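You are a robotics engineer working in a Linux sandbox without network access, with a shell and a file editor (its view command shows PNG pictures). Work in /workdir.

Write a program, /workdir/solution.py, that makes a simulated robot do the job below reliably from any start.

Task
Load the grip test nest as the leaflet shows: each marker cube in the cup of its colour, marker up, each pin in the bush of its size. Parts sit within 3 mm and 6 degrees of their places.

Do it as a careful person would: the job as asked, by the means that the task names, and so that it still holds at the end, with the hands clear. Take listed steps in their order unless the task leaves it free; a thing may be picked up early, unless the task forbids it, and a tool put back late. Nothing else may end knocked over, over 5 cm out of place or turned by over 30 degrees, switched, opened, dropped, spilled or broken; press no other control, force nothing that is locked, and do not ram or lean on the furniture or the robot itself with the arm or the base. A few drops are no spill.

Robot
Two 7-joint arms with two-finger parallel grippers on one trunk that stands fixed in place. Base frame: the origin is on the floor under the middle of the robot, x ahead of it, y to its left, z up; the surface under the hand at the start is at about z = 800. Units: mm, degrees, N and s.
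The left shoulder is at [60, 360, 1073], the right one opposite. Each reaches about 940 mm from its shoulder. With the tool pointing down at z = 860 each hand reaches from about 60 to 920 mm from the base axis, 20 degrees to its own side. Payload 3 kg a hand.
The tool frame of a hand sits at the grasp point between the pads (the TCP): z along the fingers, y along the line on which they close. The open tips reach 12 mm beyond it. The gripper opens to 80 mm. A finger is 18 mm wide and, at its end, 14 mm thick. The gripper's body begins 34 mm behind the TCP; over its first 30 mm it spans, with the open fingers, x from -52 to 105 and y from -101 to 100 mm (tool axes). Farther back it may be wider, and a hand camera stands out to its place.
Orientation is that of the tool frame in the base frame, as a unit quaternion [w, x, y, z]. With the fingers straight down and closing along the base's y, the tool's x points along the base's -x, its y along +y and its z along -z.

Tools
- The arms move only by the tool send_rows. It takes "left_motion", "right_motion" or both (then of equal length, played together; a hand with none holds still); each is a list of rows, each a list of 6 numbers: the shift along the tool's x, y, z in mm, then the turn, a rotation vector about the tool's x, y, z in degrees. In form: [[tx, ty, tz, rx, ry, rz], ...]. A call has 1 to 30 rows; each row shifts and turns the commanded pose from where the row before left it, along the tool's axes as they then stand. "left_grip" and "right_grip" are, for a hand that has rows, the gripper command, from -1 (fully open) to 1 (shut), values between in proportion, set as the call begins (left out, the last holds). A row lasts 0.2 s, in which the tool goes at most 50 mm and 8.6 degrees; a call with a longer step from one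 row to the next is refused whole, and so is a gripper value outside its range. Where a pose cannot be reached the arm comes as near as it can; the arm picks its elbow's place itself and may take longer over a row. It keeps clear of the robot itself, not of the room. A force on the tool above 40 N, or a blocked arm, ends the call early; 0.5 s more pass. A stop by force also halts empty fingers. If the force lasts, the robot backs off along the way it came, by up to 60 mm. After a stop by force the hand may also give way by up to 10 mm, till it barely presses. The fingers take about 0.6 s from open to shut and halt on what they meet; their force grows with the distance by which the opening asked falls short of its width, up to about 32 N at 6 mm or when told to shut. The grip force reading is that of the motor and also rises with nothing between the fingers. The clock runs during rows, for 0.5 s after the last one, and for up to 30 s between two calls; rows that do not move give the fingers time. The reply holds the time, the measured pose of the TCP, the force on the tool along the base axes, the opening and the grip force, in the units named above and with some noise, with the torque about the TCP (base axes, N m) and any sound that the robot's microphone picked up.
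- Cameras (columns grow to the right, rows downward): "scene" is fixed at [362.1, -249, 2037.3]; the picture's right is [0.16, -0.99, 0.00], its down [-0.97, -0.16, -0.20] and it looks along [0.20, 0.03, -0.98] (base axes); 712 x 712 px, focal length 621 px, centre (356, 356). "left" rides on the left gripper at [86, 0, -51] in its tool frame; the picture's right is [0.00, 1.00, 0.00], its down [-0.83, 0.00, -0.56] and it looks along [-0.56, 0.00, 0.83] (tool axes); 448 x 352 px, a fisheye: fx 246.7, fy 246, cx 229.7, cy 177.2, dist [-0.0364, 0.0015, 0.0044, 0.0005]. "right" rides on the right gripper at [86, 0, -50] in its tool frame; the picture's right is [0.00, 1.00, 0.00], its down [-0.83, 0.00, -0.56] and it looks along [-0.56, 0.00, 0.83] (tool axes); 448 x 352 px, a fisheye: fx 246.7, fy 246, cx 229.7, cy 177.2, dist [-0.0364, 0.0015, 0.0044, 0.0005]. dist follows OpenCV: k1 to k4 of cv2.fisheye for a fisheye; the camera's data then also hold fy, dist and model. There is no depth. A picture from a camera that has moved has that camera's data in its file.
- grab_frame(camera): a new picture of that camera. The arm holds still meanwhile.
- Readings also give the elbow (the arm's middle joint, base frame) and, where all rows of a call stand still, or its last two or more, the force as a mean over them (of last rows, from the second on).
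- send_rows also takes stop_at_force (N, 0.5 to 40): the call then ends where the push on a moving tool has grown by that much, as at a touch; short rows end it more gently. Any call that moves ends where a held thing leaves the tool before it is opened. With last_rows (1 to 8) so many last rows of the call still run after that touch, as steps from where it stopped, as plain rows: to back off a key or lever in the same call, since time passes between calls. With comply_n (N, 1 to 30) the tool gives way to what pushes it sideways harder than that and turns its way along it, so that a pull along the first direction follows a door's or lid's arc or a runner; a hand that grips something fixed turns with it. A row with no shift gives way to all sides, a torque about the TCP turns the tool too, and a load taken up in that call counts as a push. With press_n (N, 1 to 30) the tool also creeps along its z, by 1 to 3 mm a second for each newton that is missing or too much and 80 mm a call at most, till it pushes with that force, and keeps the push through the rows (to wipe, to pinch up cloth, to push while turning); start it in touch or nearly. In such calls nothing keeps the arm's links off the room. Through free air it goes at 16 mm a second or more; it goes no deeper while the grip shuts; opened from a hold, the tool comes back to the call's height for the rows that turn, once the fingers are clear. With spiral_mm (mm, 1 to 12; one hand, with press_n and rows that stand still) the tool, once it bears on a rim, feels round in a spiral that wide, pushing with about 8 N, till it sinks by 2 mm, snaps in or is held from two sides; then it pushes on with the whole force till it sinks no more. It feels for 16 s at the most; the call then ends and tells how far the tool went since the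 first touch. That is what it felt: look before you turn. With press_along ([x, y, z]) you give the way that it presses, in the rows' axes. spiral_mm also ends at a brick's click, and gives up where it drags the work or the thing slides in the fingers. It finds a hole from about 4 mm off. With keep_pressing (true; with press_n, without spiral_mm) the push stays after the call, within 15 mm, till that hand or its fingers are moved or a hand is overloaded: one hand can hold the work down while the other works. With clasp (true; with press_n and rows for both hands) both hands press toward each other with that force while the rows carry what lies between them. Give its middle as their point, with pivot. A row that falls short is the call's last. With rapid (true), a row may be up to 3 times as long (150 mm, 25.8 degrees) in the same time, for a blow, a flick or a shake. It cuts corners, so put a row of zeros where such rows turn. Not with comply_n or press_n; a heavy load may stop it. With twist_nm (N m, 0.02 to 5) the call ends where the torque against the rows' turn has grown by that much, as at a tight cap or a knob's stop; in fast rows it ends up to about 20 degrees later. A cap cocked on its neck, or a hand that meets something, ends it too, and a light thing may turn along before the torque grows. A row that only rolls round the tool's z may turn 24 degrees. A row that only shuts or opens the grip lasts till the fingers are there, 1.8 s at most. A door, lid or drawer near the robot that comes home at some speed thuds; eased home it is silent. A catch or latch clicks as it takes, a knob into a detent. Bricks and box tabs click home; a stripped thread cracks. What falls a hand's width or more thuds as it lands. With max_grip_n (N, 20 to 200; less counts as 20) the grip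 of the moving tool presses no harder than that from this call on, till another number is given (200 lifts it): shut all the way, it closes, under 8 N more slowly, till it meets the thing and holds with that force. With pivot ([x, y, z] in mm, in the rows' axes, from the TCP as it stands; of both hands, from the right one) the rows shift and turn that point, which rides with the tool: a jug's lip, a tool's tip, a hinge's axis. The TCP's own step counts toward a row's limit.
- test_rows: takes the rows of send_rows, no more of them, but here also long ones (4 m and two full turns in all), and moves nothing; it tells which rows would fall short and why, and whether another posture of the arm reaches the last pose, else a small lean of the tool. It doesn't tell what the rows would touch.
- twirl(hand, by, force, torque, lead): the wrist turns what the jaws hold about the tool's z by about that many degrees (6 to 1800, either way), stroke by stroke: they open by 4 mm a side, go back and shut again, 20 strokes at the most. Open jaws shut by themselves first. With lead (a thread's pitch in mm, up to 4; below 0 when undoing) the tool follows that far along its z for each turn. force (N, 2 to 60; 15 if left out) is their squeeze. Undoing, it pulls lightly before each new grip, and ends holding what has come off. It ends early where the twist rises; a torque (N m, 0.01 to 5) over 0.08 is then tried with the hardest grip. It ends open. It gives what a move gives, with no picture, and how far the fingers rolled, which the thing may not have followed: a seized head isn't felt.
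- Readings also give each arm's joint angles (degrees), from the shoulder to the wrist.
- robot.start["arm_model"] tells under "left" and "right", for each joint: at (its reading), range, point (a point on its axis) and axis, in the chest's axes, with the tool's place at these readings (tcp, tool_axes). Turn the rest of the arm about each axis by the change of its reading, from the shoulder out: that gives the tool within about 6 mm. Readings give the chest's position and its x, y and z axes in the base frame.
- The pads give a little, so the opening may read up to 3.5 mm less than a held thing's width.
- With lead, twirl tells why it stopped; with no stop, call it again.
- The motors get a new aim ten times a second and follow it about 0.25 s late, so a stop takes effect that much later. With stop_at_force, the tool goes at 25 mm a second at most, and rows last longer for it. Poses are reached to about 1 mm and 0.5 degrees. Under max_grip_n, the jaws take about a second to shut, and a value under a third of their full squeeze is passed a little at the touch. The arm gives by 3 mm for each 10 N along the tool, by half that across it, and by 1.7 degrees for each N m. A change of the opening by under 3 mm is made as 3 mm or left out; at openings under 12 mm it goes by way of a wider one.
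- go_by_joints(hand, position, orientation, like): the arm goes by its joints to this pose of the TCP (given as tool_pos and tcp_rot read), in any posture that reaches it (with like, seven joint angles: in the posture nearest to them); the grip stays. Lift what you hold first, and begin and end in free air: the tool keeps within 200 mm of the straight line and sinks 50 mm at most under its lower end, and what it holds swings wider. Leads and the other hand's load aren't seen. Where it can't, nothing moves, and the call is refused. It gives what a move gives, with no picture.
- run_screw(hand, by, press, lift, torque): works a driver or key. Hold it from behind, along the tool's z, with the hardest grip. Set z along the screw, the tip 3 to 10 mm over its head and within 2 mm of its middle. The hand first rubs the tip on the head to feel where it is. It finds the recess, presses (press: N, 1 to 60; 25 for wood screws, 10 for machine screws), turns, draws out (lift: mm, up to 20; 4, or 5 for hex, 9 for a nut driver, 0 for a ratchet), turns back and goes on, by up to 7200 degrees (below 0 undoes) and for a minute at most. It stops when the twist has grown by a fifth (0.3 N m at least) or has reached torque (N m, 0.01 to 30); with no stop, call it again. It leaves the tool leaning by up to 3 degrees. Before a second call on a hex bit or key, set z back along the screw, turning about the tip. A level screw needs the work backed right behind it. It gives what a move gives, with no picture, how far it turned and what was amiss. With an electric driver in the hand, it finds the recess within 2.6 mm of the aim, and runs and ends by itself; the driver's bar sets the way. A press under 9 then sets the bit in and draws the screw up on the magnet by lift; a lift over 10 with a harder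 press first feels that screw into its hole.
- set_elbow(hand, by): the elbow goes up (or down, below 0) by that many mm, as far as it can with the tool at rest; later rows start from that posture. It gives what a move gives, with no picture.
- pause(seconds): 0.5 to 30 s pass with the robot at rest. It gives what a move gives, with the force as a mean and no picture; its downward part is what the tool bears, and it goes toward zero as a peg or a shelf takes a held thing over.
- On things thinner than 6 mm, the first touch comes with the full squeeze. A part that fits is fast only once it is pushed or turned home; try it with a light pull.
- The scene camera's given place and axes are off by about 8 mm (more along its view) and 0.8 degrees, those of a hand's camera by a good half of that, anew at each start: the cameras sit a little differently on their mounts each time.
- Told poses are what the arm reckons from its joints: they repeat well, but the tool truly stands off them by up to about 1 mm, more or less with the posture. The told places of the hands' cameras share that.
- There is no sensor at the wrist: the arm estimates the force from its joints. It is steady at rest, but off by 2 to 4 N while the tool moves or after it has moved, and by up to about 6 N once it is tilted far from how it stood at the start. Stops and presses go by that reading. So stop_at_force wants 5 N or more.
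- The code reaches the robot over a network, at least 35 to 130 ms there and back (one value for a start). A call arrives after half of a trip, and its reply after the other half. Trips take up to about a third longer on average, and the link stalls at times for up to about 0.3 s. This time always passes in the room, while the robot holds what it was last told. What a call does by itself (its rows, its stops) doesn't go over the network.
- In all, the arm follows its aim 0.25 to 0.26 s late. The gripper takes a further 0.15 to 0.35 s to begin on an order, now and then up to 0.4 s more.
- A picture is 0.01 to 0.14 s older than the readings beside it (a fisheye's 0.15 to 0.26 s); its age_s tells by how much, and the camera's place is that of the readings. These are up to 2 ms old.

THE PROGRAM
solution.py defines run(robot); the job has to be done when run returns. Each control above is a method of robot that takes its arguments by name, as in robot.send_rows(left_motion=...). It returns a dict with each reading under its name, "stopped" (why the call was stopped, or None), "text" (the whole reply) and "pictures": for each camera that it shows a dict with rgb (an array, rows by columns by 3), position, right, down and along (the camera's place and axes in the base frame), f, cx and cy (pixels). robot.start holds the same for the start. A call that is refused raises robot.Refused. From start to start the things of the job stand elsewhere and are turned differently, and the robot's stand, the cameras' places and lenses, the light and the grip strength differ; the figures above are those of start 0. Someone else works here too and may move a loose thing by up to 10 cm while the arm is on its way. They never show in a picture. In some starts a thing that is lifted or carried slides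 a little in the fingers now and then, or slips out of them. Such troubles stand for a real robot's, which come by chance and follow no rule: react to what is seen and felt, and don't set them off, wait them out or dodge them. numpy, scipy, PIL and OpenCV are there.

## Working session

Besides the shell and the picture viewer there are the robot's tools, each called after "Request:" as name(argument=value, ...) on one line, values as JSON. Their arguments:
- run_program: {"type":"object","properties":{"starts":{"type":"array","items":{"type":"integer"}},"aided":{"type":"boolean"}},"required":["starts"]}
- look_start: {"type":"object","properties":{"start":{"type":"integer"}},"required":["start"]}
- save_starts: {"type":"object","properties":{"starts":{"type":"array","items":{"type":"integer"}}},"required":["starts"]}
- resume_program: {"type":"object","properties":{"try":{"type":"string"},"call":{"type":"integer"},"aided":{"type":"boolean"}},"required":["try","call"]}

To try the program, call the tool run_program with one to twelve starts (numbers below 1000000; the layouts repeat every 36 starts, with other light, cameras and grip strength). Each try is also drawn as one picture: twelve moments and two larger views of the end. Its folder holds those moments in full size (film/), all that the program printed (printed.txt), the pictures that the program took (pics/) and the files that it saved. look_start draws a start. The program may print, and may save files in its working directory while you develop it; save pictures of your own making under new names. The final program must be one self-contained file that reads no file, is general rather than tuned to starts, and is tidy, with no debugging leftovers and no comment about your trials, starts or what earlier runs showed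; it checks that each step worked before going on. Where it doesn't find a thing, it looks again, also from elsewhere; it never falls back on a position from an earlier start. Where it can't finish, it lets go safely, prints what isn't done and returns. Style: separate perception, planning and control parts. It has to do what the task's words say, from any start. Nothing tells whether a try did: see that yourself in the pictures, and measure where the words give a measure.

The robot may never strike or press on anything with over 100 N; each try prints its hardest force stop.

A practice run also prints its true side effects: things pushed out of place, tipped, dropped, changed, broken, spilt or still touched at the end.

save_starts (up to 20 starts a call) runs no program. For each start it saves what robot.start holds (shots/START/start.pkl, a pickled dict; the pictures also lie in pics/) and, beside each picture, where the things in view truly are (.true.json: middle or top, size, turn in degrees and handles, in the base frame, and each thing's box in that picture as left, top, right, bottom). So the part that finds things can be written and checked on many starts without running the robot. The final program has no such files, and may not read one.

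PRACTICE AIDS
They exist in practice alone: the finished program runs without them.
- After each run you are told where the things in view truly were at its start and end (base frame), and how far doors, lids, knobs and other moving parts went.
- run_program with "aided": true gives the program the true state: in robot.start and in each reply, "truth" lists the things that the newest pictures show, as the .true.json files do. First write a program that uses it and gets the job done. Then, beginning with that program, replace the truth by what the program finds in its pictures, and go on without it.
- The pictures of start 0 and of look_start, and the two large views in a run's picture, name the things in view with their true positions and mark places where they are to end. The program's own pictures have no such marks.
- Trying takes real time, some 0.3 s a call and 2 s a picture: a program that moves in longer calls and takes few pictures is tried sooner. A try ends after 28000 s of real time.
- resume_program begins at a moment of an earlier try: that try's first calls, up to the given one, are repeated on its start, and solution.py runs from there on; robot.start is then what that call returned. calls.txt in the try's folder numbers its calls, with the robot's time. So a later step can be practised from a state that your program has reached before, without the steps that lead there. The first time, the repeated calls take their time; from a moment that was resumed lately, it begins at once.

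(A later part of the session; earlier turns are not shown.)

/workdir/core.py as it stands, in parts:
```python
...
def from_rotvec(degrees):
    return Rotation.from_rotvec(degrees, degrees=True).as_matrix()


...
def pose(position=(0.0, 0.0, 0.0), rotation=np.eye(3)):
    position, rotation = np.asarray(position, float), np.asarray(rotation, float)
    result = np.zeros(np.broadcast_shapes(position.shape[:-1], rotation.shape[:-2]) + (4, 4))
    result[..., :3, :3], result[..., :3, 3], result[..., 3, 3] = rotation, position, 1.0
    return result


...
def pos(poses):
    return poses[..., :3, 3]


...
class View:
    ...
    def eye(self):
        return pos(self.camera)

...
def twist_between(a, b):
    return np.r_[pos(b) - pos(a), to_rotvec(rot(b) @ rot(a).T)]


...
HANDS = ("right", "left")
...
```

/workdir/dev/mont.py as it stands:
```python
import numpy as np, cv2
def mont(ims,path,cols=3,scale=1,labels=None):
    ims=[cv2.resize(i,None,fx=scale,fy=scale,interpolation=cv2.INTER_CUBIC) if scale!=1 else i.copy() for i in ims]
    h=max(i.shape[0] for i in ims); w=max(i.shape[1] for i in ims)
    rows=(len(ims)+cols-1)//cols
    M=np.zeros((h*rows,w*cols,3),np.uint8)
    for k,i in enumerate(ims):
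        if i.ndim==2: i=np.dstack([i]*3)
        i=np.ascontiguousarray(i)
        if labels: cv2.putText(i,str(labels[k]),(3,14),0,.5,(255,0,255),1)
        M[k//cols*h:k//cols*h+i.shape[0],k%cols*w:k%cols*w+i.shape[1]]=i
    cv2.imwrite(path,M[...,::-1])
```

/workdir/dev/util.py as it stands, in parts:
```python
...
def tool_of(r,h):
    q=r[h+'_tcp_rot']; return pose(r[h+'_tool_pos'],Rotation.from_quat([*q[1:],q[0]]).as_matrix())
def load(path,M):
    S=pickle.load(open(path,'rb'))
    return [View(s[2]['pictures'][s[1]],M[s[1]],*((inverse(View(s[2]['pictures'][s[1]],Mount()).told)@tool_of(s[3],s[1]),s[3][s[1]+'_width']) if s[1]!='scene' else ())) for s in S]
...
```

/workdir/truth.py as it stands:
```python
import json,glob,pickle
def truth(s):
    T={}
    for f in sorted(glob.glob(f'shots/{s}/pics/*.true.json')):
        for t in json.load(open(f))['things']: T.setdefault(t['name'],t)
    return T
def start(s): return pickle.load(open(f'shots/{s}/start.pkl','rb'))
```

```bash
cd /workdir && for s in 30 16 31 5; do echo == $s; grep -E "stop_at_force|spiral|SETBACK|CHECK|PLAN|DISCOVER" runs/007_start$s/log.txt | cut -c1-175 | sed -e "s/\['stop_at_force'\]//" -e 's/q \[[^]]*\]//' | grep -v CHECK | awk '{$1=$1};1' | cut -c1-130 | awk '!/ w (49|50|32|33|24|25|28|29)\./'; done
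```

```text
== 30
PLAN blue right seat=True cost 13.7 0.0s
#46 71s r 9 [744.5, -334.3, 872.7] [-149.9 60. -0.4] w 37.4 F [1.3, -0.3, 0.1] stopped in row 9 (right hand): the force
PLAN yellow left seat=False cost 14.0 0.2s
#67 105s l 6 [519.9, -119.7, 833.5] [-0.6 -0.3 -0. ] w 37.1 F [0.6, 0.9, 1.5] stopped in row 6 (left hand): the force on the
PLAN yellow right seat=True cost 0.7 0.3s
#89 141s r 9 [827.4, -287.0, 856.7] [14.5 0.5 -0.1] w 37.4 F [-0.2, 1.2, -1.1] stopped in row 9 (right hand): the force on the too
PLAN red right seat=True cost 3.2 0.2s
#113 180s r 9 [797.0, -403.9, 857.2] [75.2 -0.2 -0.1] w 37.4 F [-2.0, 1.1, 1.7] stopped in row 9 (right hand): the force on t
PLAN green right seat=True cost 4.5 0.3s
#137 216s r 9 [711.8, -254.4, 846.9] [90.2 -0.1 0.1] w 37.1 F [1.4, 0.6, -1.2] stopped in row 8 (right hand): the force on t
PLAN orange right seat=True cost 3.5 0.1s
#160 251s r 9 [680.3, -373.2, 852.7] [44.2 -0.2 -0.4] w 37.4 F [-0.5, 2.4, 0.5] stopped in row 6 (right hand): the force on t
SETBACK it did not go all the way down
#170 263s r 9 [679.7, -373.6, 842.9] [44.2 -0.3 -0.5] w 37.4 F [-0.6, 0.5, 1.7] stopped in row 8 (right hand): the force on t
PLAN copper left seat=False cost 10.5 0.2s
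SETBACK it slipped out of the fingers
DISCOVER copper [840.52 234.66 818. ] False 7.6s
DISCOVER copper [861.83 313.32 818. ] False 7.3s
DISCOVER copper [ 201. -428.1 818. ] False 4.7s
DISCOVER copper [ 321.16 -548.88 818. ] False 6.3s
DISCOVER copper [830. 222.8 818. ] False 5.4s
PLAN steel left seat=False cost 10.6 0.2s
#256 410s l 6 [518.4, -17.7, 844.4] [-39.9 -1.5 0.4] w 12.2 F [2.3, -1.7, 0.5] stopped in row 6 (left hand): the force on
PLAN steel right seat=True cost 1.4 0.4s
#277 447s r 12 [877.7, -364.0, 850.6] [ 13.8 -12. 0.1] w 12.2 F [-0.3, 1.1, 0.8] stopped in row 12 (right hand): the force
PLAN brass left seat=False cost 11.2 0.2s
#298 481s l 6 [518.4, -18.5, 843.2] [-39.8 -0.1 0.1] w 16.6 F [2.4, -0.4, 1.1] stopped in row 6 (left hand): the force on
PLAN brass right seat=True cost 1.4 0.3s
#319 517s r 12 [860.3, -422.0, 870.0] [ -1.1 -13.2 -0.4] w 16.6 F [-0.9, -0.3, -2.9] stopped in row 6 (right hand): the force on t
#320 535s r 3 [861.6, -417.3, 851.5] [ -2.2 -13. -0.4] w 16.6 F [-3.6, 2.6, 7.9] ['press_n', 'spiral_mm', 'press_along'] , 68.3, 1
== 16
PLAN blue right seat=True cost 10.4 0.0s
#47 71s r 9 [721.3, -369.9, 872.7] [-164.8 60.1 0.4] w 37.4 F [-0.6, 0.6, 0.2] stopped in row 9 (right hand): the force
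PLAN yellow right seat=True cost 4.1 0.2s
#71 108s r 9 [805.0, -345.0, 860.0] [ 0.5 -0.3 0. ] w 37.4 F [-0.3, -1.0, 2.3] stopped in row 9 (right hand): the force on the too
PLAN red right seat=True cost 3.3 0.2s
#95 144s r 9 [744.1, -453.9, 857.3] [60.7 -0.4 0.5] w 37.8 F [0.4, -0.3, 1.8] stopped in row 9 (right hand): the force on th
PLAN green right seat=True cost 4.4 0.3s
#118 177s r 9 [697.3, -286.8, 845.0] [75. 0.5 0.1] w 37.4 F [-0.8, -0.3, 1.6] stopped in row 9 (right hand): the force on
PLAN orange right seat=True cost 3.2 0.2s
#141 211s r 9 [636.2, -394.4, 843.5] [30.9 -0.4 -0.1] w 37.8 F [1.0, -0.3, 1.6] stopped in row 8 (right hand): the force on t
PLAN copper left seat=False cost 11.5 0.1s
#161 241s l 6 [480.9, 139.3, 844.1] [-40.2 0.1 -0.1] w 20.5 F [-0.5, -0.7, 0.6] stopped in row 6 (left hand): the force on
PLAN copper right seat=True cost 1.4 0.5s
#182 276s r 12 [861.9, -379.2, 871.4] [ 15. -11.7 0.2] w 20.5 F [-1.0, -0.8, 0.3] stopped in row 6 (right hand): the force
#183 295s r 3 [858.9, -379.5, 852.6] [ 14.3 -12. 0.2] w 20.5 F [-2.4, -1.1, 6.9] ['press_n', 'spiral_mm', 'press_along'] 8.5, -3.9
DISCOVER copper [ 868.86 -384.87 818. ] True [ 859.34 -380.2 838.37] y-165.7 t0.1 7.2s
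PLAN steel left seat=False cost 10.4 0.2s
#217 348s l 6 [486.3, 135.1, 845.2] [-40.2 3.7 -0.4] w 12.5 F [-1.0, -0.3, -0.3] stopped in row 3 (left hand): the force o
SETBACK it did not go all the way down
#227 357s l 6 [479.5, 140.2, 845.3] [-19.9 -3.3 0.1] w 12.5 F [-0.3, -0.7, 0.3] stopped in row 5 (left hand): the force on
PLAN steel right seat=True cost 0.1 0.4s
#248 393s r 12 [834.0, -433.9, 870.2] [ 4.5 -2.2 -0.3] w 12.5 F [-0.6, 0.6, 0.3] stopped in row 6 (right hand): the force on
#249 411s r 3 [833.9, -430.5, 850.5] [ 3.3 -2.5 -0.5] w 12.5 F [-4.1, 0.7, 8.6] ['press_n', 'spiral_mm', 'press_along'] 64.4, 0.5,
PLAN brass left seat=False cost 10.3 0.2s
#270 443s l 6 [479.9, 139.3, 844.1] [-40.1 -0.1 -0.1] w 16.6 F [-0.3, 0.5, 0.0] stopped in row 5 (left hand): the force on
PLAN brass right seat=True cost 0.0 0.5s
#292 481s r 12 [807.7, -483.2, 852.7] [-11.9 -0.2 -0.5] w 16.6 F [0.2, -0.2, 1.9] stopped in row 12 (right hand): the force on the
== 31
PLAN blue right seat=True cost 9.5 0.0s
SETBACK it slipped out of the fingers
DISCOVER blue [ 748.87 -900.85 818. ] True [ 752.44 -894.87 819.93] y-94.2 t0.2 0.6s
PLAN blue right seat=True cost 9.8 0.0s
SETBACK the way is out of the right arm's reach
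PLAN blue right seat=True cost 11.0 0.0s
SETBACK the way is out of the right arm's reach
PLAN blue right seat=True cost 12.5 0.0s
#69 95s r 9 [628.2, -427.0, 874.5] [ 43.9 -32.6 -0.5] w 37.5 F [-0.3, 2.1, -0.6] stopped in row 9 (right hand): the force on
PLAN yellow right seat=True cost 4.8 0.2s
SETBACK it slipped out of the fingers
DISCOVER yellow [619.9 -69.95 818. ] True [612.74 -72.12 827.23] y-120.6 t0.0 0.6s
PLAN yellow right seat=True cost 4.5 0.2s
#113 159s r 9 [689.5, -366.0, 859.9] [120.1 0.1 -0.1] w 37.5 F [-0.7, 0.9, 0.0] stopped in row 9 (right hand): the
PLAN red right seat=True cost 3.3 0.2s
#137 198s r 9 [688.7, -488.4, 856.9] [89.6 -0.3 -0. ] w 37.5 F [1.0, -0.1, 0.9] stopped in row 9 (right hand): the for
PLAN green right seat=True cost 4.5 0.3s
SETBACK it slipped out of the fingers
DISCOVER green [525.99 -87.97 818. ] True [519.51 -90.12 827.02] y-125.4 t0.1 0.4s
PLAN green right seat=True cost 5.3 0.2s
#182 270s r 9 [566.8, -365.9, 847.2] [-75.8 -0.1 -0.1] w 37.5 F [2.9, 0.7, 0.5] stopped in row 9 (right hand): the force on
PLAN orange right seat=True cost 3.3 0.3s
#205 304s r 9 [566.5, -487.7, 842.8] [60.1 -0.3 -0.2] w 37.5 F [-1.9, -1.0, 0.1] stopped in row 8 (right hand): the force on
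PLAN copper right seat=True cost 3.2 0.3s
SETBACK it slipped out of the fingers
DISCOVER copper [765.8 -57.37 818. ] True [767.28 -55.38 810.62] y168.3 t90.2 1.4s
PLAN copper right seat=False cost 17.4 0.2s
SETBACK the fingers did not close on it squarely
DISCOVER copper [ 750.63 -155.32 818. ] True [ 752.76 -154.42 810.44] y168.3 t90.1 1.3s
PLAN copper right seat=False cost 17.5 0.2s
#270 400s r 6 [719.7, -190.7, 843.5] [99.4 67.2 0.7] w 20.5 F [-0.6, 1.6, 2.6] stopped in row 6 (right hand): the force on t
PLAN copper right seat=True cost 0.0 0.2s
#289 429s r 12 [756.2, -367.7, 870.8] [-0.6 -1.3 -0.4] w 20.8 F [-1.4, 3.7, -2.2] stopped in row 6 (right hand): the force on the 
#290 447s r 3 [755.7, -365.6, 851.3] [-0.3 -1.7 -0. ] w 20.8 F [-3.2, 0.0, 5.8] ['press_n', 'spiral_mm', 'press_along'] 3, 3.8, 93
PLAN steel right seat=True cost 6.2 0.3s
#314 486s r 12 [758.8, -426.1, 859.0] [-86.6 -30.3 -0. ] w 12.4 F [-0.8, 0.7, 8.2]
PLAN brass left seat=False cost 10.2 0.3s
#335 520s l 6 [419.7, 58.4, 842.8] [-39.8 -1.2 -0.1] w 16.5 F [0.0, -0.5, 0.9] stopped in row 5 (left hand): the force on t
PLAN brass right seat=True cost 0.0 0.5s
#356 557s r 12 [762.9, -485.1, 853.1] [-11.2 0.1 -0.2] w 16.5 F [-0.4, 1.3, 0.1] stopped in row 11 (right hand): the force on the
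== 5
PLAN blue right seat=True cost 0.8 0.0s
#46 72s r 9 [640.2, -205.8, 871.0] [52.4 -0.1 0.2] w 37.4 F [2.1, 1.0, -0.1] stopped in row 9 (right hand): the force on the
PLAN yellow left seat=True cost 9.2 0.0s
#68 106s l 9 [693.7, -138.9, 857.4] [-52.3 -10.4 0.4] w 37.4 F [-0.2, 0.5, 0.6] stopped in row 9 (left hand): the force on
PLAN red right seat=True cost 10.6 0.2s
#92 146s r 9 [709.0, -259.8, 859.4] [ 97.4 -27.8 0.1] w 37.4 F [2.9, -1.8, 1.3] stopped in row 9 (right hand): the f
PLAN green left seat=True cost 4.2 0.1s
#116 184s l 9 [573.3, -156.0, 846.3] [-67.4 -0.6 0. ] w 37.4 F [1.3, 2.1, 0.7] stopped in row 9 (left hand): the force on
PLAN orange right seat=True cost 11.4 0.1s
#141 225s r 9 [587.3, -275.3, 847.4] [157.6 40. -0.4] w 37.4 F [1.1, 0.7, 2.2] stopped in row 9 (right hand): the f
PLAN copper left seat=True cost 3.6 0.1s
#164 263s l 12 [758.2, -130.4, 874.3] [-37.7 -21.9 0.4] w 20.5 F [0.7, 1.0, 0.1] stopped in row 7 (left hand): the force on
#165 268s l 3 [760.8, -132.8, 852.2] [-37.7 -22.4 0.5] w 20.5 F [-0.5, 0.7, 0.2] ['press_n', 'spiral_mm', 'press_along'] stopped i
DISCOVER copper [ 761.84 -133.48 818. ] True [ 757.56 -132.67 837.59] y-169.6 t0.2 7.7s
PLAN steel left seat=False cost 10.4 0.4s
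SETBACK it slipped out of the fingers
DISCOVER steel [764.43 338.86 818. ] False 6.8s
DISCOVER steel [ 45.28 379.27 818. ] False 6.2s
DISCOVER steel [-19.14 352.99 818. ] False 6.1s
DISCOVER steel [ 231.79 -657.57 818. ] False 6.7s
DISCOVER steel [753.9 325.6 818. ] False 6.2s
PLAN brass left seat=False cost 10.3 0.4s
#265 450s l 6 [560.5, 39.5, 843.7] [-40. 0.2 0.1] w 16.6 F [-0.5, 0.4, 1.2] stopped in row 6 (left hand): the force on t
PLAN brass right seat=True cost 0.0 0.3s
#284 483s r 12 [771.5, -250.2, 853.1] [ 8. -2.2 0. ] w 16.6 F [0.4, 0.8, -0.6] stopped in row 12 (right hand): the force on the to
DISCOVER brass [ 781.29 -250.48 818. ] True [ 774.02 -250.24 837.11] y-24.1 t0.1 6.7s
```

```bash
cd /workdir && cat > dev/t_motion.py <<'E'
from util import *
import sys,glob
def run(d):
    S,C=pickle.load(open(d+'/rec.pkl','rb')); last={h:tool_of(S,h) for h in HANDS}; cmd=dict(last)
    for i,(name,k,r) in enumerate(C,1):
        if name=='send_rows':
            h='left' if 'left_motion' in k else 'right'; D=np.eye(4)
            for row in k[h+'_motion']: D=D@pose(row[:3],from_rotvec(row[3:]))
            T=tool_of(r,h); a=last[h]@D; b=cmd[h]@D
            if 60<i<175: print(i,h[0],len(k[h+'_motion']),'move %.1f'%np.linalg.norm(pos(D)),'from meas',twist_between(a,T),'from cmd',twist_between(b,T),'STOP' if r['stopped'] else '')
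            cmd[h]=T if r['stopped'] else b; last[h]=T
        elif name=='go_by_joints':
            h=k['hand']; cmd[h]=last[h]=tool_of(r,h)
run(sys.argv[1])
E
cd dev && python t_motion.py ../runs/007_start16
```

```text
61 r 6 move 0.0 from meas [ 0.   0.  -0.1  0.   0.   0. ] from cmd [ 2.33 -0.22  1.9   0.03 -0.18  0.02] 
62 r 5 move 36.0 from meas [-0.6   0.21 -0.1   0.    0.    0.  ] from cmd [ 1.62 -0.03  1.8   0.03 -0.18  0.02] 
64 r 16 move 365.9 from meas [-0.41 -0.49 -0.09  0.06  0.13 -0.1 ] from cmd [ 1.17 -0.49  2.04  0.09 -0.06 -0.07] 
66 r 6 move 53.5 from meas [ 0.28 -0.35 -0.07 -0.06 -0.19  0.18] from cmd [ 1.51 -0.75  1.98  0.03 -0.25  0.11] 
67 r 3 move 0.5 from meas [ 0.38  0.55 -0.17 -0.06  0.27 -0.28] from cmd [ 1.89 -0.21  1.81 -0.03  0.02 -0.17] 
69 r 3 move 0.4 from meas [-0.43 -0.78  0.39 -0.11 -0.01  0.16] from cmd [ 1.46 -0.99  2.2  -0.14  0.01 -0.  ] 
70 r 3 move 1.0 from meas [ 0.37 -0.08 -0.01  0.35 -0.01  0.05] from cmd [ 1.83 -1.07  2.18  0.21  0.    0.05] 
71 r 9 move 24.0 from meas [-0.13  0.72  5.09 -0.11 -0.01  0.05] from cmd [ 1.69 -0.26  7.27  0.11 -0.01  0.1 ] STOP
72 r 4 move 0.0 from meas [0.  0.  0.1 0.  0.  0. ] from cmd [0.  0.  0.1 0.  0.  0. ] 
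73 r 7 move 65.0 from meas [-0.7 -0.  -0.6  0.   0.   0. ] from cmd [-0.7 -0.  -0.5  0.   0.   0. ] 
76 r 16 move 590.2 from meas [-1.6   1.   -0.5   0.08 -0.14 -0.13] from cmd [-2.3   1.   -1.    0.08 -0.14 -0.13] 
80 r 19 move 685.9 from meas [-1.31  0.17 -1.37 -0.14  0.35  0.03] from cmd [-1.31  0.17 -1.37 -0.14  0.35  0.03] 
82 r 6 move 51.7 from meas [ 0.06 -0.42 -0.12  0.19 -0.17  0.18] from cmd [-1.57 -0.38 -1.48  0.05  0.19  0.21] 
83 r 3 move 0.4 from meas [-0.14  0.08 -0.02 -0.38 -0.22  0.18] from cmd [-1.71 -0.3  -1.51 -0.32 -0.03  0.39] 
84 r 10 move 28.0 from meas [-0.24  0.18  0.68  0.12 -0.08 -0.14] from cmd [-1.93 -0.27 -0.83 -0.21 -0.11  0.25] 
85 r 6 move 0.0 from meas [ 0.2   0.2   0.   -0.01 -0.16 -0.  ] from cmd [-1.73 -0.07 -0.83 -0.22 -0.27  0.25] 
86 r 5 move 36.0 from meas [ 0.04 -0.52 -0.9   0.01  0.16  0.  ] from cmd [-1.86 -0.45 -1.73 -0.21 -0.11  0.25] 
88 r 19 move 466.9 from meas [-0.85 -0.31 -0.48 -0.05  0.11  0.03] from cmd [-0.93  0.16 -0.33 -0.26  0.    0.28] 
90 r 6 move 53.6 from meas [-0.17  0.35 -0.07 -0.04  0.3  -0.19] from cmd [-1.08  0.27 -0.39 -0.3   0.3   0.09] 
91 r 3 move 0.4 from meas [-0.27 -0.65  0.43  0.05 -0.31 -0.29] from cmd [-1.35 -0.38  0.04 -0.25 -0.01 -0.19] 
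93 r 3 move 2.4 from meas [-0.16  0.9   0.1  -0.25 -0.22  0.04] from cmd [-1.5   0.51  0.13 -0.5  -0.22 -0.16] 
94 r 3 move 0.9 from meas [ 0.14 -0.3   0.1   0.39  0.29  0.04] from cmd [-1.36  0.2   0.23 -0.11  0.06 -0.12] 
95 r 9 move 24.1 from meas [ 0.64 -0.3   5.5   0.01 -0.2   0.04] from cmd [-0.75 -0.15  5.73 -0.11 -0.14 -0.08] STOP
96 r 4 move 0.0 from meas [-0.1  0.  -0.6  0.   0.   0. ] from cmd [-0.1  0.  -0.6  0.   0.   0. ] 
97 r 7 move 65.0 from meas [-0.32  0.13  0.3   0.    0.    0.  ] from cmd [-0.42  0.13 -0.3   0.    0.    0.  ] 
100 r 15 move 496.0 from meas [ 1.5  -1.7   1.7  -0.05  0.25  0.34] from cmd [ 1.08 -1.57  1.4  -0.05  0.25  0.34] 
103 r 18 move 626.6 from meas [ 2.16  0.2  -0.07 -0.24 -0.12 -0.32] from cmd [-0.88 -0.05 -0.25 -0.29  0.13  0.03] 
105 r 6 move 47.8 from meas [-0.5  -0.08 -0.36  0.19  0.12  0.18] from cmd [-1.48 -0.37 -0.6  -0.1   0.25  0.21] 
106 r 3 move 0.6 from meas [ 0.4  -0.18  0.74  0.19  0.12  0.18] from cmd [-1.08 -0.55  0.14  0.09  0.38  0.39] 
107 r 10 move 28.7 from meas [ 0.38  0.02 -0.06 -0.06 -0.11 -0.23] from cmd [-0.89 -0.49  0.09  0.02  0.27  0.17] 
108 r 6 move 0.0 from meas [0.1 0.  0.  0.  0.  0. ] from cmd [-0.79 -0.49  0.09  0.02  0.27  0.17] 
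109 r 5 move 36.0 from meas [ 0.   -0.31 -0.1   0.    0.    0.  ] from cmd [-0.62 -0.81 -0.01  0.02  0.27  0.17] 
111 r 12 move 244.3 from meas [-0.27  0.32  0.49  0.09 -0.02  0.02] from cmd [-0.05 -0.15 -0.19  0.11  0.25  0.19] 
113 r 7 move 67.0 from meas [ 0.07 -0.51  0.02  0.16 -0.11 -0.23] from cmd [-0.27 -0.54 -0.17  0.27  0.15 -0.04] 
114 r 3 move 0.5 from meas [ 0.27  0.49  0.22 -0.32 -0.04  0.25] from cmd [ 0.   -0.05  0.05 -0.04  0.1   0.21] 
116 r 3 move 2.0 from meas [-0.31  0.05  0.34 -0.2  -0.04 -0.28] from cmd [-0.31 -0.    0.39 -0.24  0.06 -0.07] 
117 r 3 move 0.5 from meas [-0.31 -0.35 -0.16  0.29 -0.1   0.3 ] from cmd [-0.63 -0.35  0.23  0.04 -0.04  0.23] 
118 r 9 move 23.8 from meas [ 0.49  0.45  5.54 -0.2  -0.04 -0.28] from cmd [-0.12  0.12  5.78 -0.15 -0.08 -0.05] STOP
119 r 4 move 0.0 from meas [0.  0.  0.1 0.  0.  0. ] from cmd [0.  0.  0.1 0.  0.  0. ] 
120 r 7 move 65.0 from meas [-0.33 -0.22 -0.8   0.    0.    0.  ] from cmd [-0.33 -0.22 -0.7   0.    0.    0.  ] 
123 r 17 move 545.3 from meas [ 2.1  -1.8   1.8   0.31  0.27  0.34] from cmd [ 1.77 -2.02  1.1   0.31  0.27  0.34] 
126 r 18 move 650.4 from meas [ 1.26 -1.27 -2.18 -0.01 -0.18 -0.06] from cmd [-1.12 -0.27  0.27  0.3   0.09  0.29] 
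128 r 6 move 50.0 from meas [ 0.65 -0.53  0.06 -0.13  0.05 -0.07] from cmd [-0.54 -0.55  0.33  0.17  0.14  0.22] 
129 r 3 move 0.8 from meas [-0.35 -0.13  0.26 -0.05 -0.03 -0.07] from cmd [-0.89 -0.68  0.59  0.12  0.11  0.15] 
130 r 10 move 28.3 from meas [-0.27 -0.22  0.36 -0.05 -0.03 -0.07] from cmd [-1.21 -0.85  0.95  0.06  0.08  0.09] 
131 r 6 move 0.0 from meas [ 0.   0.1 -0.1  0.   0.   0. ] from cmd [-1.21 -0.75  0.85  0.06  0.08  0.09] 
132 r 5 move 36.0 from meas [-0.25 -0.   -0.3   0.    0.    0.  ] from cmd [-1.41 -0.79  0.55  0.06  0.08  0.09] 
134 r 15 move 306.5 from meas [ 1.24  0.01 -0.2  -0.02  0.13  0.15] from cmd [ 0.37 -0.84  0.02  0.04  0.2   0.24] 
136 r 6 move 66.0 from meas [-0.25  0.09 -0.14 -0.12  0.33 -0.18] from cmd [-0.11 -0.7  -0.12 -0.07  0.53  0.06] 
137 r 3 move 0.3 from meas [ 0.75 -0.01 -0.34  0.39 -0.25  0.4 ] from cmd [ 0.64 -0.71 -0.46  0.32  0.28  0.46] 
139 r 3 move 1.2 from meas [ 0.1   0.23  0.6  -0.18 -0.02 -0.2 ] from cmd [ 0.74 -0.49  0.14  0.14  0.27  0.27] 
140 r 3 move 0.6 from meas [ 0.1   0.23  0.6  -0.18 -0.02 -0.2 ] from cmd [ 0.84 -0.26  0.74 -0.04  0.25  0.07] 
141 r 9 move 24.6 from meas [ 0.2  -0.17  5.2   0.29 -0.01  0.28] from cmd [ 0.93 -0.45  5.94  0.25  0.24  0.34] STOP
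142 r 4 move 0.0 from meas [0.  0.1 0.  0.  0.  0. ] from cmd [0.  0.1 0.  0.  0.  0. ] 
143 r 7 move 65.0 from meas [-0.68 -0.27  0.2   0.    0.    0.  ] from cmd [-0.68 -0.17  0.2   0.    0.    0.  ] 
146 r 13 move 441.6 from meas [-0.7   1.4   0.3  -0.11  0.03 -0.27] from cmd [-1.38  1.23  0.5  -0.11  0.03 -0.27] 
149 l 19 move 708.8 from meas [-0.55  0.11 -0.7   0.18  0.19 -0.07] from cmd [-0.55  0.11 -0.7   0.18  0.19 -0.07] 
151 l 5 move 41.5 from meas [ 0.26  0.37 -0.01 -0.25  0.19  0.22] from cmd [-0.43  0.6  -0.7  -0.08  0.38  0.14] 
152 l 3 move 0.4 from meas [-0.24 -0.53  0.49  0.06 -0.38 -0.15] from cmd [-0.67  0.07 -0.21 -0.02 -0.   -0.  ] 
153 l 10 move 28.5 from meas [ 1.27 -0.01  0.19  0.08  0.09 -0.15] from cmd [ 0.61  0.05 -0.01  0.05  0.09 -0.15] 
154 l 6 move 0.0 from meas [0. 0. 0. 0. 0. 0.] from cmd [ 0.61  0.05 -0.01  0.05  0.09 -0.15] 
155 l 5 move 36.0 from meas [-0.91  0.18 -0.4   0.03  0.11  0.  ] from cmd [-0.25  0.19 -0.41  0.09  0.2  -0.15] 
157 l 15 move 350.7 from meas [ 0.98 -1.01 -1.29 -0.18 -0.05  0.23] from cmd [ 0.57  0.11 -0.54 -0.1   0.15  0.08] 
159 l 4 move 11.8 from meas [ 0.1  -0.02  0.61 -0.2  -0.04  0.23] from cmd [ 0.64  0.07  0.07 -0.29  0.11  0.31] 
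160 l 3 move 0.6 from meas [ 0.1  -0.02 -0.29  0.16 -0.05 -0.24] from cmd [ 0.74  0.04 -0.22 -0.13  0.06  0.07] 
161 l 6 move 11.7 from meas [ 0.2   0.18  4.91  0.06 -0.01 -0.24] from cmd [ 0.93  0.2   4.7  -0.07  0.05 -0.17] STOP
162 l 4 move 0.0 from meas [0. 0. 0. 0. 0. 0.] from cmd [0. 0. 0. 0. 0. 0.] 
163 l 7 move 65.0 from meas [-0.35 -0.14  0.2   0.    0.    0.  ] from cmd [-0.35 -0.14  0.2   0.    0.    0.  ] 
165 l 16 move 549.0 from meas [-1.5  -1.2   0.3   0.14 -0.08  0.27] from cmd [-1.85 -1.34  0.5   0.14 -0.08  0.27] 
167 r 21 move 800.9 from meas [-2.7   0.6   0.3   0.08  0.24  0.23] from cmd [-0.62  0.69 -0.75 -0.03  0.27 -0.04] 
169 r 6 move 47.5 from meas [ 0.43 -0.16 -0.21  0.14 -0.23  0.19] from cmd [-0.41  0.51 -0.97  0.11  0.04  0.15] 
170 r 3 move 0.5 from meas [-0.07  0.14 -0.01 -0.34 -0.18 -0.35] from cmd [-0.48  0.65 -0.98 -0.23 -0.14 -0.2 ] 
171 r 10 move 28.0 from meas [ 0.12  0.35 -0.11  0.    0.1   0.05] from cmd [-0.29  0.89 -1.09 -0.23 -0.04 -0.15] 
172 r 6 move 0.0 from meas [-0.1  0.   0.   0.   0.   0. ] from cmd [-0.39  0.89 -1.09 -0.23 -0.04 -0.15] 
173 r 5 move 36.0 from meas [ 0.48 -0.58  0.4   0.01  0.01 -0.1 ] from cmd [ 0.06  0.46 -0.69 -0.22 -0.04 -0.25] 
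```

```bash
cd /workdir && for s in 30 16 31 5; do echo == $s; grep -E "calib|PLAN|held" runs/007_start$s/log.txt | cut -c1-110 | awk '{$1=$1};1' | grep -v 'PLAN [bryg][^r]\|PLAN or\|PLAN gr' | awk '/calib/||/copper|steel|brass/||/held blue/'; done
```

```text
== 30
calib True [ 0.11 -0.73 -2.71 0.03 -0.17 -0.31]
calib True [ 0.22 -0.32 14.13 0.3 0.24 -0.08]
calib scene [-1.59 3.86 -5.49 -0.46 0.53 -0.52]
held blue [-4.57 1.11 13.55] d [-0.12 1.11 0.23 0.03 -0.06 0.09] m0.91 n60 0.2s
held blue [-4.59 1.1 13.55] d [-0.02 -0.01 0. 0.01 -0.04 0.03] m0.91 n60 0.1s
PLAN copper left seat=False cost 10.5 0.2s
PLAN steel left seat=False cost 10.6 0.2s
held steel [-2.46 -0.43 14.75] d [-2.71 -0.43 0.32 -0.25 1.23 -0. ] m0.83 n30 0.2s
PLAN steel right seat=True cost 1.4 0.4s
held steel [ 2.86 1.15 13.45] d [ 0.03 1.15 0.05 -0.18 0. 0.04] m0.59 n27 0.1s
held steel [ 2.95 1.12 13.54] d [ 0.09 -0.03 0.09 0.02 0. -0. ] m0.63 n29 0.2s
PLAN brass left seat=False cost 11.2 0.2s
held brass [-2.8 -0.34 14.19] d [-2.93 -0.34 0.5 -0.31 0.31 0. ] m0.82 n28 0.2s
PLAN brass right seat=True cost 1.4 0.3s
held brass [ 2.29 1.17 13.57] d [-0.01 1.17 -0.08 0.09 0. -0.02] m0.71 n38 0.2s
held brass [ 3.64 1.15 12.11] d [ 1.36 -0.02 -1.47 -0.02 1.45 0.01] m0.83 n40 0.2s
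== 16
calib True [ 2.89 -6.58 -8.49 0.38 0.05 0.19]
calib True [-1.99 3.97 -5.22 -0.26 -0.08 0.4 ]
calib scene [ -1.86 6.53 -10.69 0.9 -0.06 0.08]
held blue [-9.62 0.17 5.31] d [ 0.18 0.17 -0.36 0.17 0.07 -0.09] m0.91 n60 0.2s
held blue [-9.6 0.17 5.31] d [ 0.03 0. -0. 0.06 0.05 -0.03] m0.91 n60 0.2s
PLAN copper left seat=False cost 11.5 0.1s
held copper [ 1.07 0.22 14.19] d [ 0.03 0.22 -0.01 0.02 0. 0. ] m0.56 n29 0.2s
PLAN copper right seat=True cost 1.4 0.5s
held copper [ 3.19 0.07 13.49] d [-0.02 0.07 -0.03 -0.01 -0. 0. ] m0.78 n33 0.2s
held copper [ 3.23 0.11 13.53] d [ 0.03 0.04 0.04 -0. 0. 0. ] m0.76 n33 0.2s
PLAN steel left seat=False cost 10.4 0.2s
held steel [ 7.63 -0.05 10.32] d [ 7.29 -0.05 -4.71 0.12 -3.47 0.01] m0.78 n41 0.2s
held steel [ 0.21 0.32 14.94] d [-7.42 0.38 4.62 0.32 7.03 0.02] m0.69 n35 0.1s
held steel [ 0.23 0.27 14.96] d [ 0.02 -0.05 0.02 -0.22 0. 0.01] m0.83 n41 0.1s
PLAN steel right seat=True cost 0.1 0.4s
held steel [-0.04 0.19 12.58] d [-0.24 0.19 -0.71 0.02 2.39 0. ] m0.66 n29 0.2s
held steel [-0.1 0.2 12.5] d [-0.06 0.01 -0.08 0.16 -0. -0.01] m0.85 n36 0.2s
PLAN brass left seat=False cost 10.3 0.2s
held brass [ 0.33 0.14 13.91] d [-0.02 0.14 -0.05 0.16 0. 0. ] m0.61 n31 0.2s
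PLAN brass right seat=True cost 0.0 0.5s
held brass [-0.3 0.06 14.25] d [-0.78 0.06 0.34 0.21 1.16 -0. ] m0.85 n43 0.2s
held brass [-0.26 0.03 14.28] d [ 0.04 -0.04 0.03 0.02 0. -0. ] m0.86 n43 0.2s
== 31
calib True [-1.25 1.26 3.6 0.06 0.1 0.42]
calib True [ 0.84 1.73 2.73 0.3 0.43 -0.24]
calib scene [-2.83 1.2 6.75 -0.41 0.06 0.35]
held blue [ 7.79 0.98 10.95] d [ 0.34 0.98 -0.55 0.18 -0.19 0.04] m0.78 n33 0.2s
held blue [ 8.01 0.89 10.79] d [ 0.21 -0.09 -0.16 0.22 -0.07 0.02] m0.83 n35 0.2s
PLAN copper right seat=True cost 3.2 0.3s
PLAN copper right seat=False cost 17.4 0.2s
PLAN copper right seat=False cost 17.5 0.2s
held copper [-6.88 0.99 13.22] d [ 2.59 0.99 -1.12 0.03 1.13 0.09] m0.43 n23 0.2s
PLAN copper right seat=True cost 0.0 0.2s
held copper [ 0.41 0.85 13.31] d [ 0.02 0.85 -0.02 0. 0. 0. ] m0.65 n35 0.1s
held copper [ 1.22 0.84 12.77] d [ 0.81 -0.01 -0.54 0.14 1.34 -0. ] m0.82 n42 0.3s
PLAN steel right seat=True cost 6.2 0.3s
held steel [11.29 1.08 18.31] d [ 0.46 1.08 0.51 0.08 -1.35 -0.05] m0.83 n36 0.2s
held steel [11.3 1.12 18.33] d [ 0.01 0.04 0.02 0.05 0. -0.03] m0.55 n25 0.2s
PLAN brass left seat=False cost 10.2 0.3s
held brass [ 0.46 1.49 12.75] d [-0.05 1.49 -0.44 0.21 1.36 -0. ] m0.78 n49 0.2s
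PLAN brass right seat=True cost 0.0 0.5s
held brass [-0.25 0.96 14.46] d [ 0.11 0.96 0.08 -0.02 0.01 -0. ] m0.79 n41 0.2s
held brass [-0.16 1.02 14.52] d [0.09 0.06 0.06 0.11 0.01 0. ] m0.61 n33 0.2s
== 5
calib True [-0.96 1.24 11.98 0.24 0.1 -0.08]
calib True [ -5.7 -4.21 -10.82 0.08 -0.36 -0.11]
calib scene [-5.44 -1.13 -8.75 -0.14 -0.19 0.21]
held blue [ 0.48 -0.25 9.02] d [ 0.53 -0.25 -2.29 -0.18 -0.05 0.04] m0.92 n86 0.2s
held blue [ 0.71 -0.26 8.94] d [ 0.23 -0. -0.08 0.02 0.06 0.01] m0.92 n86 0.2s
PLAN copper left seat=True cost 3.6 0.1s
held copper [ 4.32 0.77 15.34] d [-0.93 0.77 2.45 -0.04 0.36 0.02] m0.82 n27 0.2s
held copper [ 4.4 0.82 15.41] d [ 0.08 0.05 0.07 0.02 0. -0.01] m0.82 n27 0.2s
PLAN steel left seat=False cost 10.4 0.4s
PLAN brass left seat=False cost 10.3 0.4s
held brass [-0.21 0.34 13.75] d [-0.04 0.34 -0.1 -0.04 0. -0. ] m0.58 n31 0.2s
PLAN brass right seat=True cost 0.0 0.3s
held brass [-1.78 -0.24 13.94] d [-1.79 -0.24 -0.51 -0.18 2.46 -0. ] m0.75 n32 0.2s
held brass [-1.66 -0.3 14.11] d [ 0.11 -0.06 0.16 -0.02 0. 0. ] m0.79 n34 0.2s
```

```bash
cd /workdir && f() { sed -e 's/q \[[^]]*\]//' | awk '{$1=$1};1' | cut -c1-170; }; awk '/PLAN copper right seat=True cost 3.2/{p=1} /PLAN copper right seat=True cost 0.0/{p=0} p' runs/007_start31/log.txt | grep -v 'sight \(bench\|rack\|pin block\)' | f; echo; awk '/PLAN blue/{p=1} /PLAN yellow/{p=0} p' runs/007_start31/log.txt | grep -v 'sight \(bench\|rack\|pin block\)' | f
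```

```text
PLAN copper right seat=True cost 3.2 0.3s
#214 318s r 23 [763.1, 120.5, 920.5] [ 41.6 -21.9 -0.1] w 32.7 F [-0.5, 0.3, 0.1] ['right_grip']
#215 pic right
sight copper 1 [759.02 122.17 835.49] y-92.8 t0.0 m0.85 n41 d [ 0.29 0.12 0.81 -0.3 0. -0. ] 0.0s
#216 320s r 5 [759.1, 122.3, 877.5] [ 42.5 -22. -0.1] w 32.7 F [0.5, 1.1, 0.1]
#217 321s r 3 [759.1, 122.3, 877.6] [ 42. -22. -0.1] w 32.7 F [-0.2, 1.7, -0.3]
#218 324s r 10 [759.3, 121.9, 848.8] [ 42.1 -22. -0. ] w 32.7 F [-0.3, 1.2, -0.9] ['stop_at_force']
#219 326s r 6 [759.3, 121.7, 848.9] [ 42.5 -22. -0.1] w 20.5 F [-0.3, 1.2, -0.8] ['right_grip']
#220 328s r 5 [759.2, 122.1, 884.6] [ 42.5 -21.9 -0.1] w 20.5 F [0.2, 2.3, -2.2]
#222 331s r 20 [756.5, -145.0, 894.2] [ 18.8 -22.4 -0.3] w 0.0 F [-0.9, 2.8, -0.4] stopped in row 11 (right hand): the held thing left the tool
SETBACK it slipped out of the fingers
#224 335s r 19 [319.5, -620.0, 1119.2] [-30.1 0.1 -0.2] w 0.0 F [0.4, 1.4, 0.5]
#225 pic scene
sight nest 1 [ 652.02 -426.87 800. ] y-90.5 t0.0 m0.76 n172 d [-0.89 0.28 -0.19 -0.23 0. 0.23] 0.1s
#227 340s r 20 [730.2, -31.7, 955.8] [-36.4 -0. 0.1] w 0.0 F [-0.1, 1.3, 0.7]
#228 pic right
#230 343s r 11 [726.6, -73.8, 958.1] [22.8 0.2 0.2] w 0.0 F [0.9, 2.3, 1.2]
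#231 pic right
#233 346s r 11 [760.8, -100.0, 956.8] [83.2 -0.1 -0.1] w 0.0 F [1.3, 1.5, 0.2]
#234 pic right
DISCOVER copper [765.8 -57.37 818. ] True [767.28 -55.38 810.62] y168.3 t90.2 1.4s
PLAN copper right seat=False cost 17.4 0.2s
#236 350s r 6 [764.6, -68.9, 921.4] [ 78.2 -22.2 -0.1] w 32.9 F [-1.3, 0.4, 0.6] ['right_grip']
#237 pic right
sight copper 1 [766.73 -54.42 809.94] y168.3 t90.3 m0.78 n56 d [-0.55 0.96 -0.68 -0.12 0.02 -0.04] 0.0s
#238 352s r 7 [763.8, -68.2, 847.5] [ 78.4 -21.7 0. ] w 32.9 F [0.7, 1.8, -1.6]
#239 353s r 3 [763.7, -68.4, 848.4] [ 78.3 -22.2 -0.1] w 32.9 F [-0.6, 1.3, 0.9]
#240 355s r 10 [764.0, -67.9, 819.8] [ 78.4 -21.7 0. ] w 32.9 F [0.6, 0.8, 0.6] ['stop_at_force']
#241 358s r 6 [764.0, -68.0, 819.9] [ 78.4 -21.7 0. ] w 0.0 F [0.5, 0.8, 0.7] ['right_grip']
#242 359s r 4 [764.0, -68.0, 819.9] [ 78.4 -21.7 0. ] w 32.9 F [0.5, 0.8, 0.6] ['right_grip']
#243 361s r 7 [763.8, -67.7, 884.9] [ 78.4 -21.7 0. ] w 32.9 F [2.0, 0.8, -0.4]
SETBACK the fingers did not close on it squarely
#245 366s r 20 [317.6, -619.5, 1118.8] [-30.1 -0.2 -0.1] w 32.9 F [-0.6, 2.0, 1.0]
#246 368s r 0 [320.0, -620.1, 1119.9] [-30.3 -0.2 -0.2] w 32.9 F [0.7, 2.2, -0.3] ['hand', 'position', 'orientation', 'like']
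#247 pic scene
sight nest 1 [ 652. -426.85 800. ] y-90.5 t0.0 m0.75 n171 d [-0.9 0.3 -0.19 -0.23 0. 0.22] 0.1s
#249 373s r 18 [716.2, -123.4, 955.2] [-42.9 -0.1 0.3] w 32.9 F [0.1, -1.8, 1.1]
#250 pic right
#252 376s r 11 [709.7, -167.8, 958.6] [16.2 -0.2 -0.3] w 32.9 F [0.0, 2.1, 0.9]
#253 pic right
#255 379s r 11 [741.2, -196.9, 956.7] [76.6 -0. -0.4] w 32.9 F [-0.4, 0.9, 0.7]
#256 pic right
DISCOVER copper [ 750.63 -155.32 818. ] True [ 752.76 -154.42 810.44] y168.3 t90.1 1.3s
PLAN copper right seat=False cost 17.5 0.2s
#258 382s r 6 [749.8, -167.8, 920.5] [ 78.2 -22. 0.3] w 32.9 F [0.3, 1.2, -0.9] ['right_grip']
#259 pic right
sight copper 1 [ 752.05 -153.39 810.33] y168.4 t90.1 m0.81 n58 d [-0.7 1.03 -0.11 -0.03 0.01 0.11] 0.0s
#260 384s r 7 [749.0, -166.9, 848.6] [ 78.6 -21.8 -0.2] w 32.9 F [0.6, 2.0, -1.6]
#261 385s r 3 [749.0, -167.4, 848.7] [ 78.8 -21.9 0.2] w 32.9 F [0.8, 1.6, -0.2]
#262 388s r 10 [749.5, -167.3, 820.1] [ 78.2 -21.9 0.3] w 32.9 F [0.7, 1.3, -0.6] ['stop_at_force']
#263 390s r 6 [749.5, -166.8, 820.0] [ 78.2 -22. -0.1] w 20.5 F [1.3, 0.4, 0.5] ['right_grip']
#264 392s r 5 [750.1, -167.7, 856.3] [ 78.2 -22. -0.1] w 20.5 F [0.0, 1.4, -1.9]
#266 396s r 17 [717.7, -189.4, 864.6] [100.1 68.1 0.2] w 20.5 F [-0.4, 0.9, 0.9]
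#267 pic right
held copper [-6.88 0.99 13.22] d [ 2.59 0.99 -1.12 0.03 1.13 0.09] m0.43 n23 0.2s
#268 397s r 4 [719.2, -190.7, 847.9] [100.3 66.9 -0.7] w 20.5 F [-1.8, 2.1, 1.3]
#269 399s r 3 [719.4, -190.6, 849.0] [100.7 66.8 -0.7] w 20.5 F [0.5, 0.0, 1.9]
#270 400s r 6 [719.7, -190.7, 843.5] [99.4 67.2 0.7] w 20.5 F [-0.6, 1.6, 2.6] ['stop_at_force'] stopped in row 6 (right hand): the force on the tool changed
#271 402s r 4 [719.6, -190.8, 843.6] [99.2 66.7 1. ] w 33.5 F [-0.3, 1.1, 2.3] ['right_grip']
#272 404s r 7 [719.4, -190.5, 908.6] [99.2 66.7 1. ] w 33.5 F [-0.6, 1.2, 0.9]

PLAN blue right seat=True cost 9.5 0.0s
#32 47s r 25 [752.7, -895.7, 920.8] [178.1 50.1 -0.2] w 50.0 F [0.2, 4.2, -0.1] ['right_grip']
#33 pic right
sight blue 1 [ 756.25 -894.64 819.76] y-92.8 t0.0 m0.91 n60 d [ 3.98 0.32 0.76 0. 0.01 -0.71] 0.1s
#34 49s r 6 [755.7, -895.0, 861.5] [177.6 50. -0.3] w 50.0 F [-0.1, 3.7, -1.5]
#35 50s r 3 [757.0, -894.6, 862.5] [177. 50.1 0.1] w 50.0 F [-1.5, 2.9, 0.0]
#36 53s r 10 [755.9, -894.5, 833.7] [176.9 50.1 0.2] w 50.0 F [-0.6, 2.9, 0.5] ['stop_at_force']
#37 55s r 6 [755.8, -894.6, 833.6] [176.9 50.1 0.2] w 37.5 F [-0.6, 2.8, 0.6] ['right_grip']
#38 56s r 5 [755.9, -894.8, 869.7] [177. 50.1 0.1] w 26.5 F [1.7, 1.0, -0.6] stopped in row 5 (right hand): the held thing left the tool;
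SETBACK it slipped out of the fingers
#40 62s r 26 [320.8, -619.8, 1120.2] [-30. -0.1 -0. ] w 0.0 F [-0.8, 2.2, -1.5]
#41 pic scene
sight nest 1 [ 652.46 -427.5 800. ] y-90.8 t0.0 m0.93 n366 d [-0.27 -0.15 -0.02 0. -0.06 0.2 ] 0.1s
#43 66s r 14 [722.2, -834.2, 944.2] [-68.1 -11.8 0.1] w 0.0 F [0.8, 1.3, 0.6]
#44 pic right
#46 68s r 7 [692.5, -858.4, 946.4] [-38.2 -12. 0.1] w 0.0 F [-0.3, 1.2, 1.0]
#47 pic right
#49 70s r 7 [679.4, -890.9, 946.0] [ -7.9 -11.9 0.1] w 0.0 F [0.9, 4.0, -0.9]
#50 pic right
DISCOVER blue [ 748.87 -900.85 818. ] True [ 752.44 -894.87 819.93] y-94.2 t0.2 0.6s
PLAN blue right seat=True cost 9.8 0.0s
#51 test right hand would fall short: row 2, 3, 4, 5, 6, 7, 8, 9, 10 (row 2: the arm is stretched; short by 5.0 mm and 8.0 degrees; another posture of the arm reaches the
SETBACK the way is out of the right arm's reach
PLAN blue right seat=True cost 11.0 0.0s
#52 test right hand would fall short: row 3, 4, 5, 6, 7, 8, 9, 10 (row 3: the arm is stretched; short by 11.0 mm and 22.0 degrees; another posture of the arm reaches the 
SETBACK the way is out of the right arm's reach
PLAN blue right seat=True cost 12.5 0.0s
#54 73s r 6 [752.2, -894.4, 921.6] [ -4.3 -33.2 -0.1] w 49.7 F [-0.2, 2.7, -1.7] ['right_grip']
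#55 pic right
sight blue 1 [ 753.15 -894.01 818.39] y-94.2 t0.4 m0.94 n87 d [ 0.71 0.86 -1.54 0.11 -0.11 0. ] 0.1s
#56 75s r 6 [753.2, -894.4, 860.6] [ -4.2 -33.1 -0.2] w 49.7 F [-0.2, 2.5, -0.9]
#57 76s r 3 [753.1, -894.4, 860.7] [ -4.3 -33.1 -0.1] w 49.7 F [-0.3, 2.5, -0.8]
#58 79s r 10 [753.1, -894.1, 832.1] [ -4.3 -33.1 -0.1] w 49.7 F [0.8, 2.3, -1.6] ['stop_at_force']
#59 81s r 6 [753.1, -894.0, 832.4] [ -3.8 -33.1 -0.1] w 37.5 F [-0.3, 3.6, -1.5] ['right_grip']
#60 83s r 5 [753.5, -894.0, 868.3] [ -3.8 -33.1 -0.1] w 37.5 F [0.9, 3.1, 0.2]
#62 87s r 20 [628.3, -426.9, 908.1] [ 43.4 -32.5 -0.4] w 37.5 F [0.7, 2.6, -2.2]
#63 pic right
held blue [ 7.79 0.98 10.95] d [ 0.34 0.98 -0.55 0.18 -0.19 0.04] m0.78 n33 0.2s
sight nest 1 [ 652.46 -426.77 799.96] y-90.8 t0.3 m0.82 n223 d [-0.27 0.58 -0.06 0.2 0.12 0.17] 0.1s
#64 89s r 4 [628.8, -427.0, 894.7] [ 44.4 -32.5 -0.4] w 37.5 F [0.0, 1.3, 0.5]
#65 90s r 3 [628.8, -427.1, 894.5] [ 43.6 -32.9 -0.9] w 37.5 F [0.4, 0.3, -0.4]
#66 pic right
held blue [ 8.01 0.89 10.79] d [ 0.21 -0.09 -0.16 0.22 -0.07 0.02] m0.83 n35 0.2s
sight nest 1 [ 652.25 -426.8 799.93] y-90.8 t0.3 m0.80 n188 d [-0.21 -0.03 -0.02 -0.03 0.04 -0. ] 0.1s
#67 92s r 3 [627.7, -425.9, 893.6] [ 44.5 -32.5 -0.4] w 37.5 F [0.0, 1.9, -0.2]
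#68 93s r 3 [629.0, -426.8, 893.5] [ 44.5 -32.5 -0.4] w 37.5 F [0.1, 2.8, -1.5]
#69 95s r 9 [628.2, -427.0, 874.5] [ 43.9 -32.6 -0.5] w 37.5 F [-0.3, 2.1, -0.6] ['stop_at_force'] stopped in row 9 (right hand): the force on the tool changed
#70 97s r 4 [628.3, -427.0, 874.5] [ 43.9 -32.6 -0.5] w 49.4 F [-0.5, 2.1, -1.2] ['right_grip']
#71 99s r 7 [629.0, -427.8, 939.0] [ 43.9 -32.6 -0.5] w 49.4 F [-0.8, 2.2, -1.2]
#72 pic right
sight nest 1 [ 652.26 -426.43 800. ] y-90.9 t0.3 m0.87 n219 d [ 0.01 0.37 0.07 0. 0.02 -0.06] 0.1s
sight blue 1 [ 627.1 -425.73 861.48] y-46.4 t0.3 m0.85 n68 d [ 0.08 0.49 0.37 0.13 -0.22 -0.48] 0.1s
CHECK blue [0.62 0.55]
#74 102s r 14 [320.1, -620.7, 1121.7] [-29.8 0.3 0.3] w 49.4 F [0.4, 1.0, 0.3]
#75 105s r 0 [320.1, -620.3, 1120.4] [-30.1 -0.2 -0.1] w 49.4 F [-0.9, 2.2, -0.5] ['hand', 'position', 'orientation', 'like']
#76 pic scene
sight nest 1 [ 652.37 -427.52 800. ] y-90.8 t0.0 m0.90 n323 d [ 0.11 -1.09 -0. -0.17 -0.24 0.1 ] 0.1s
```

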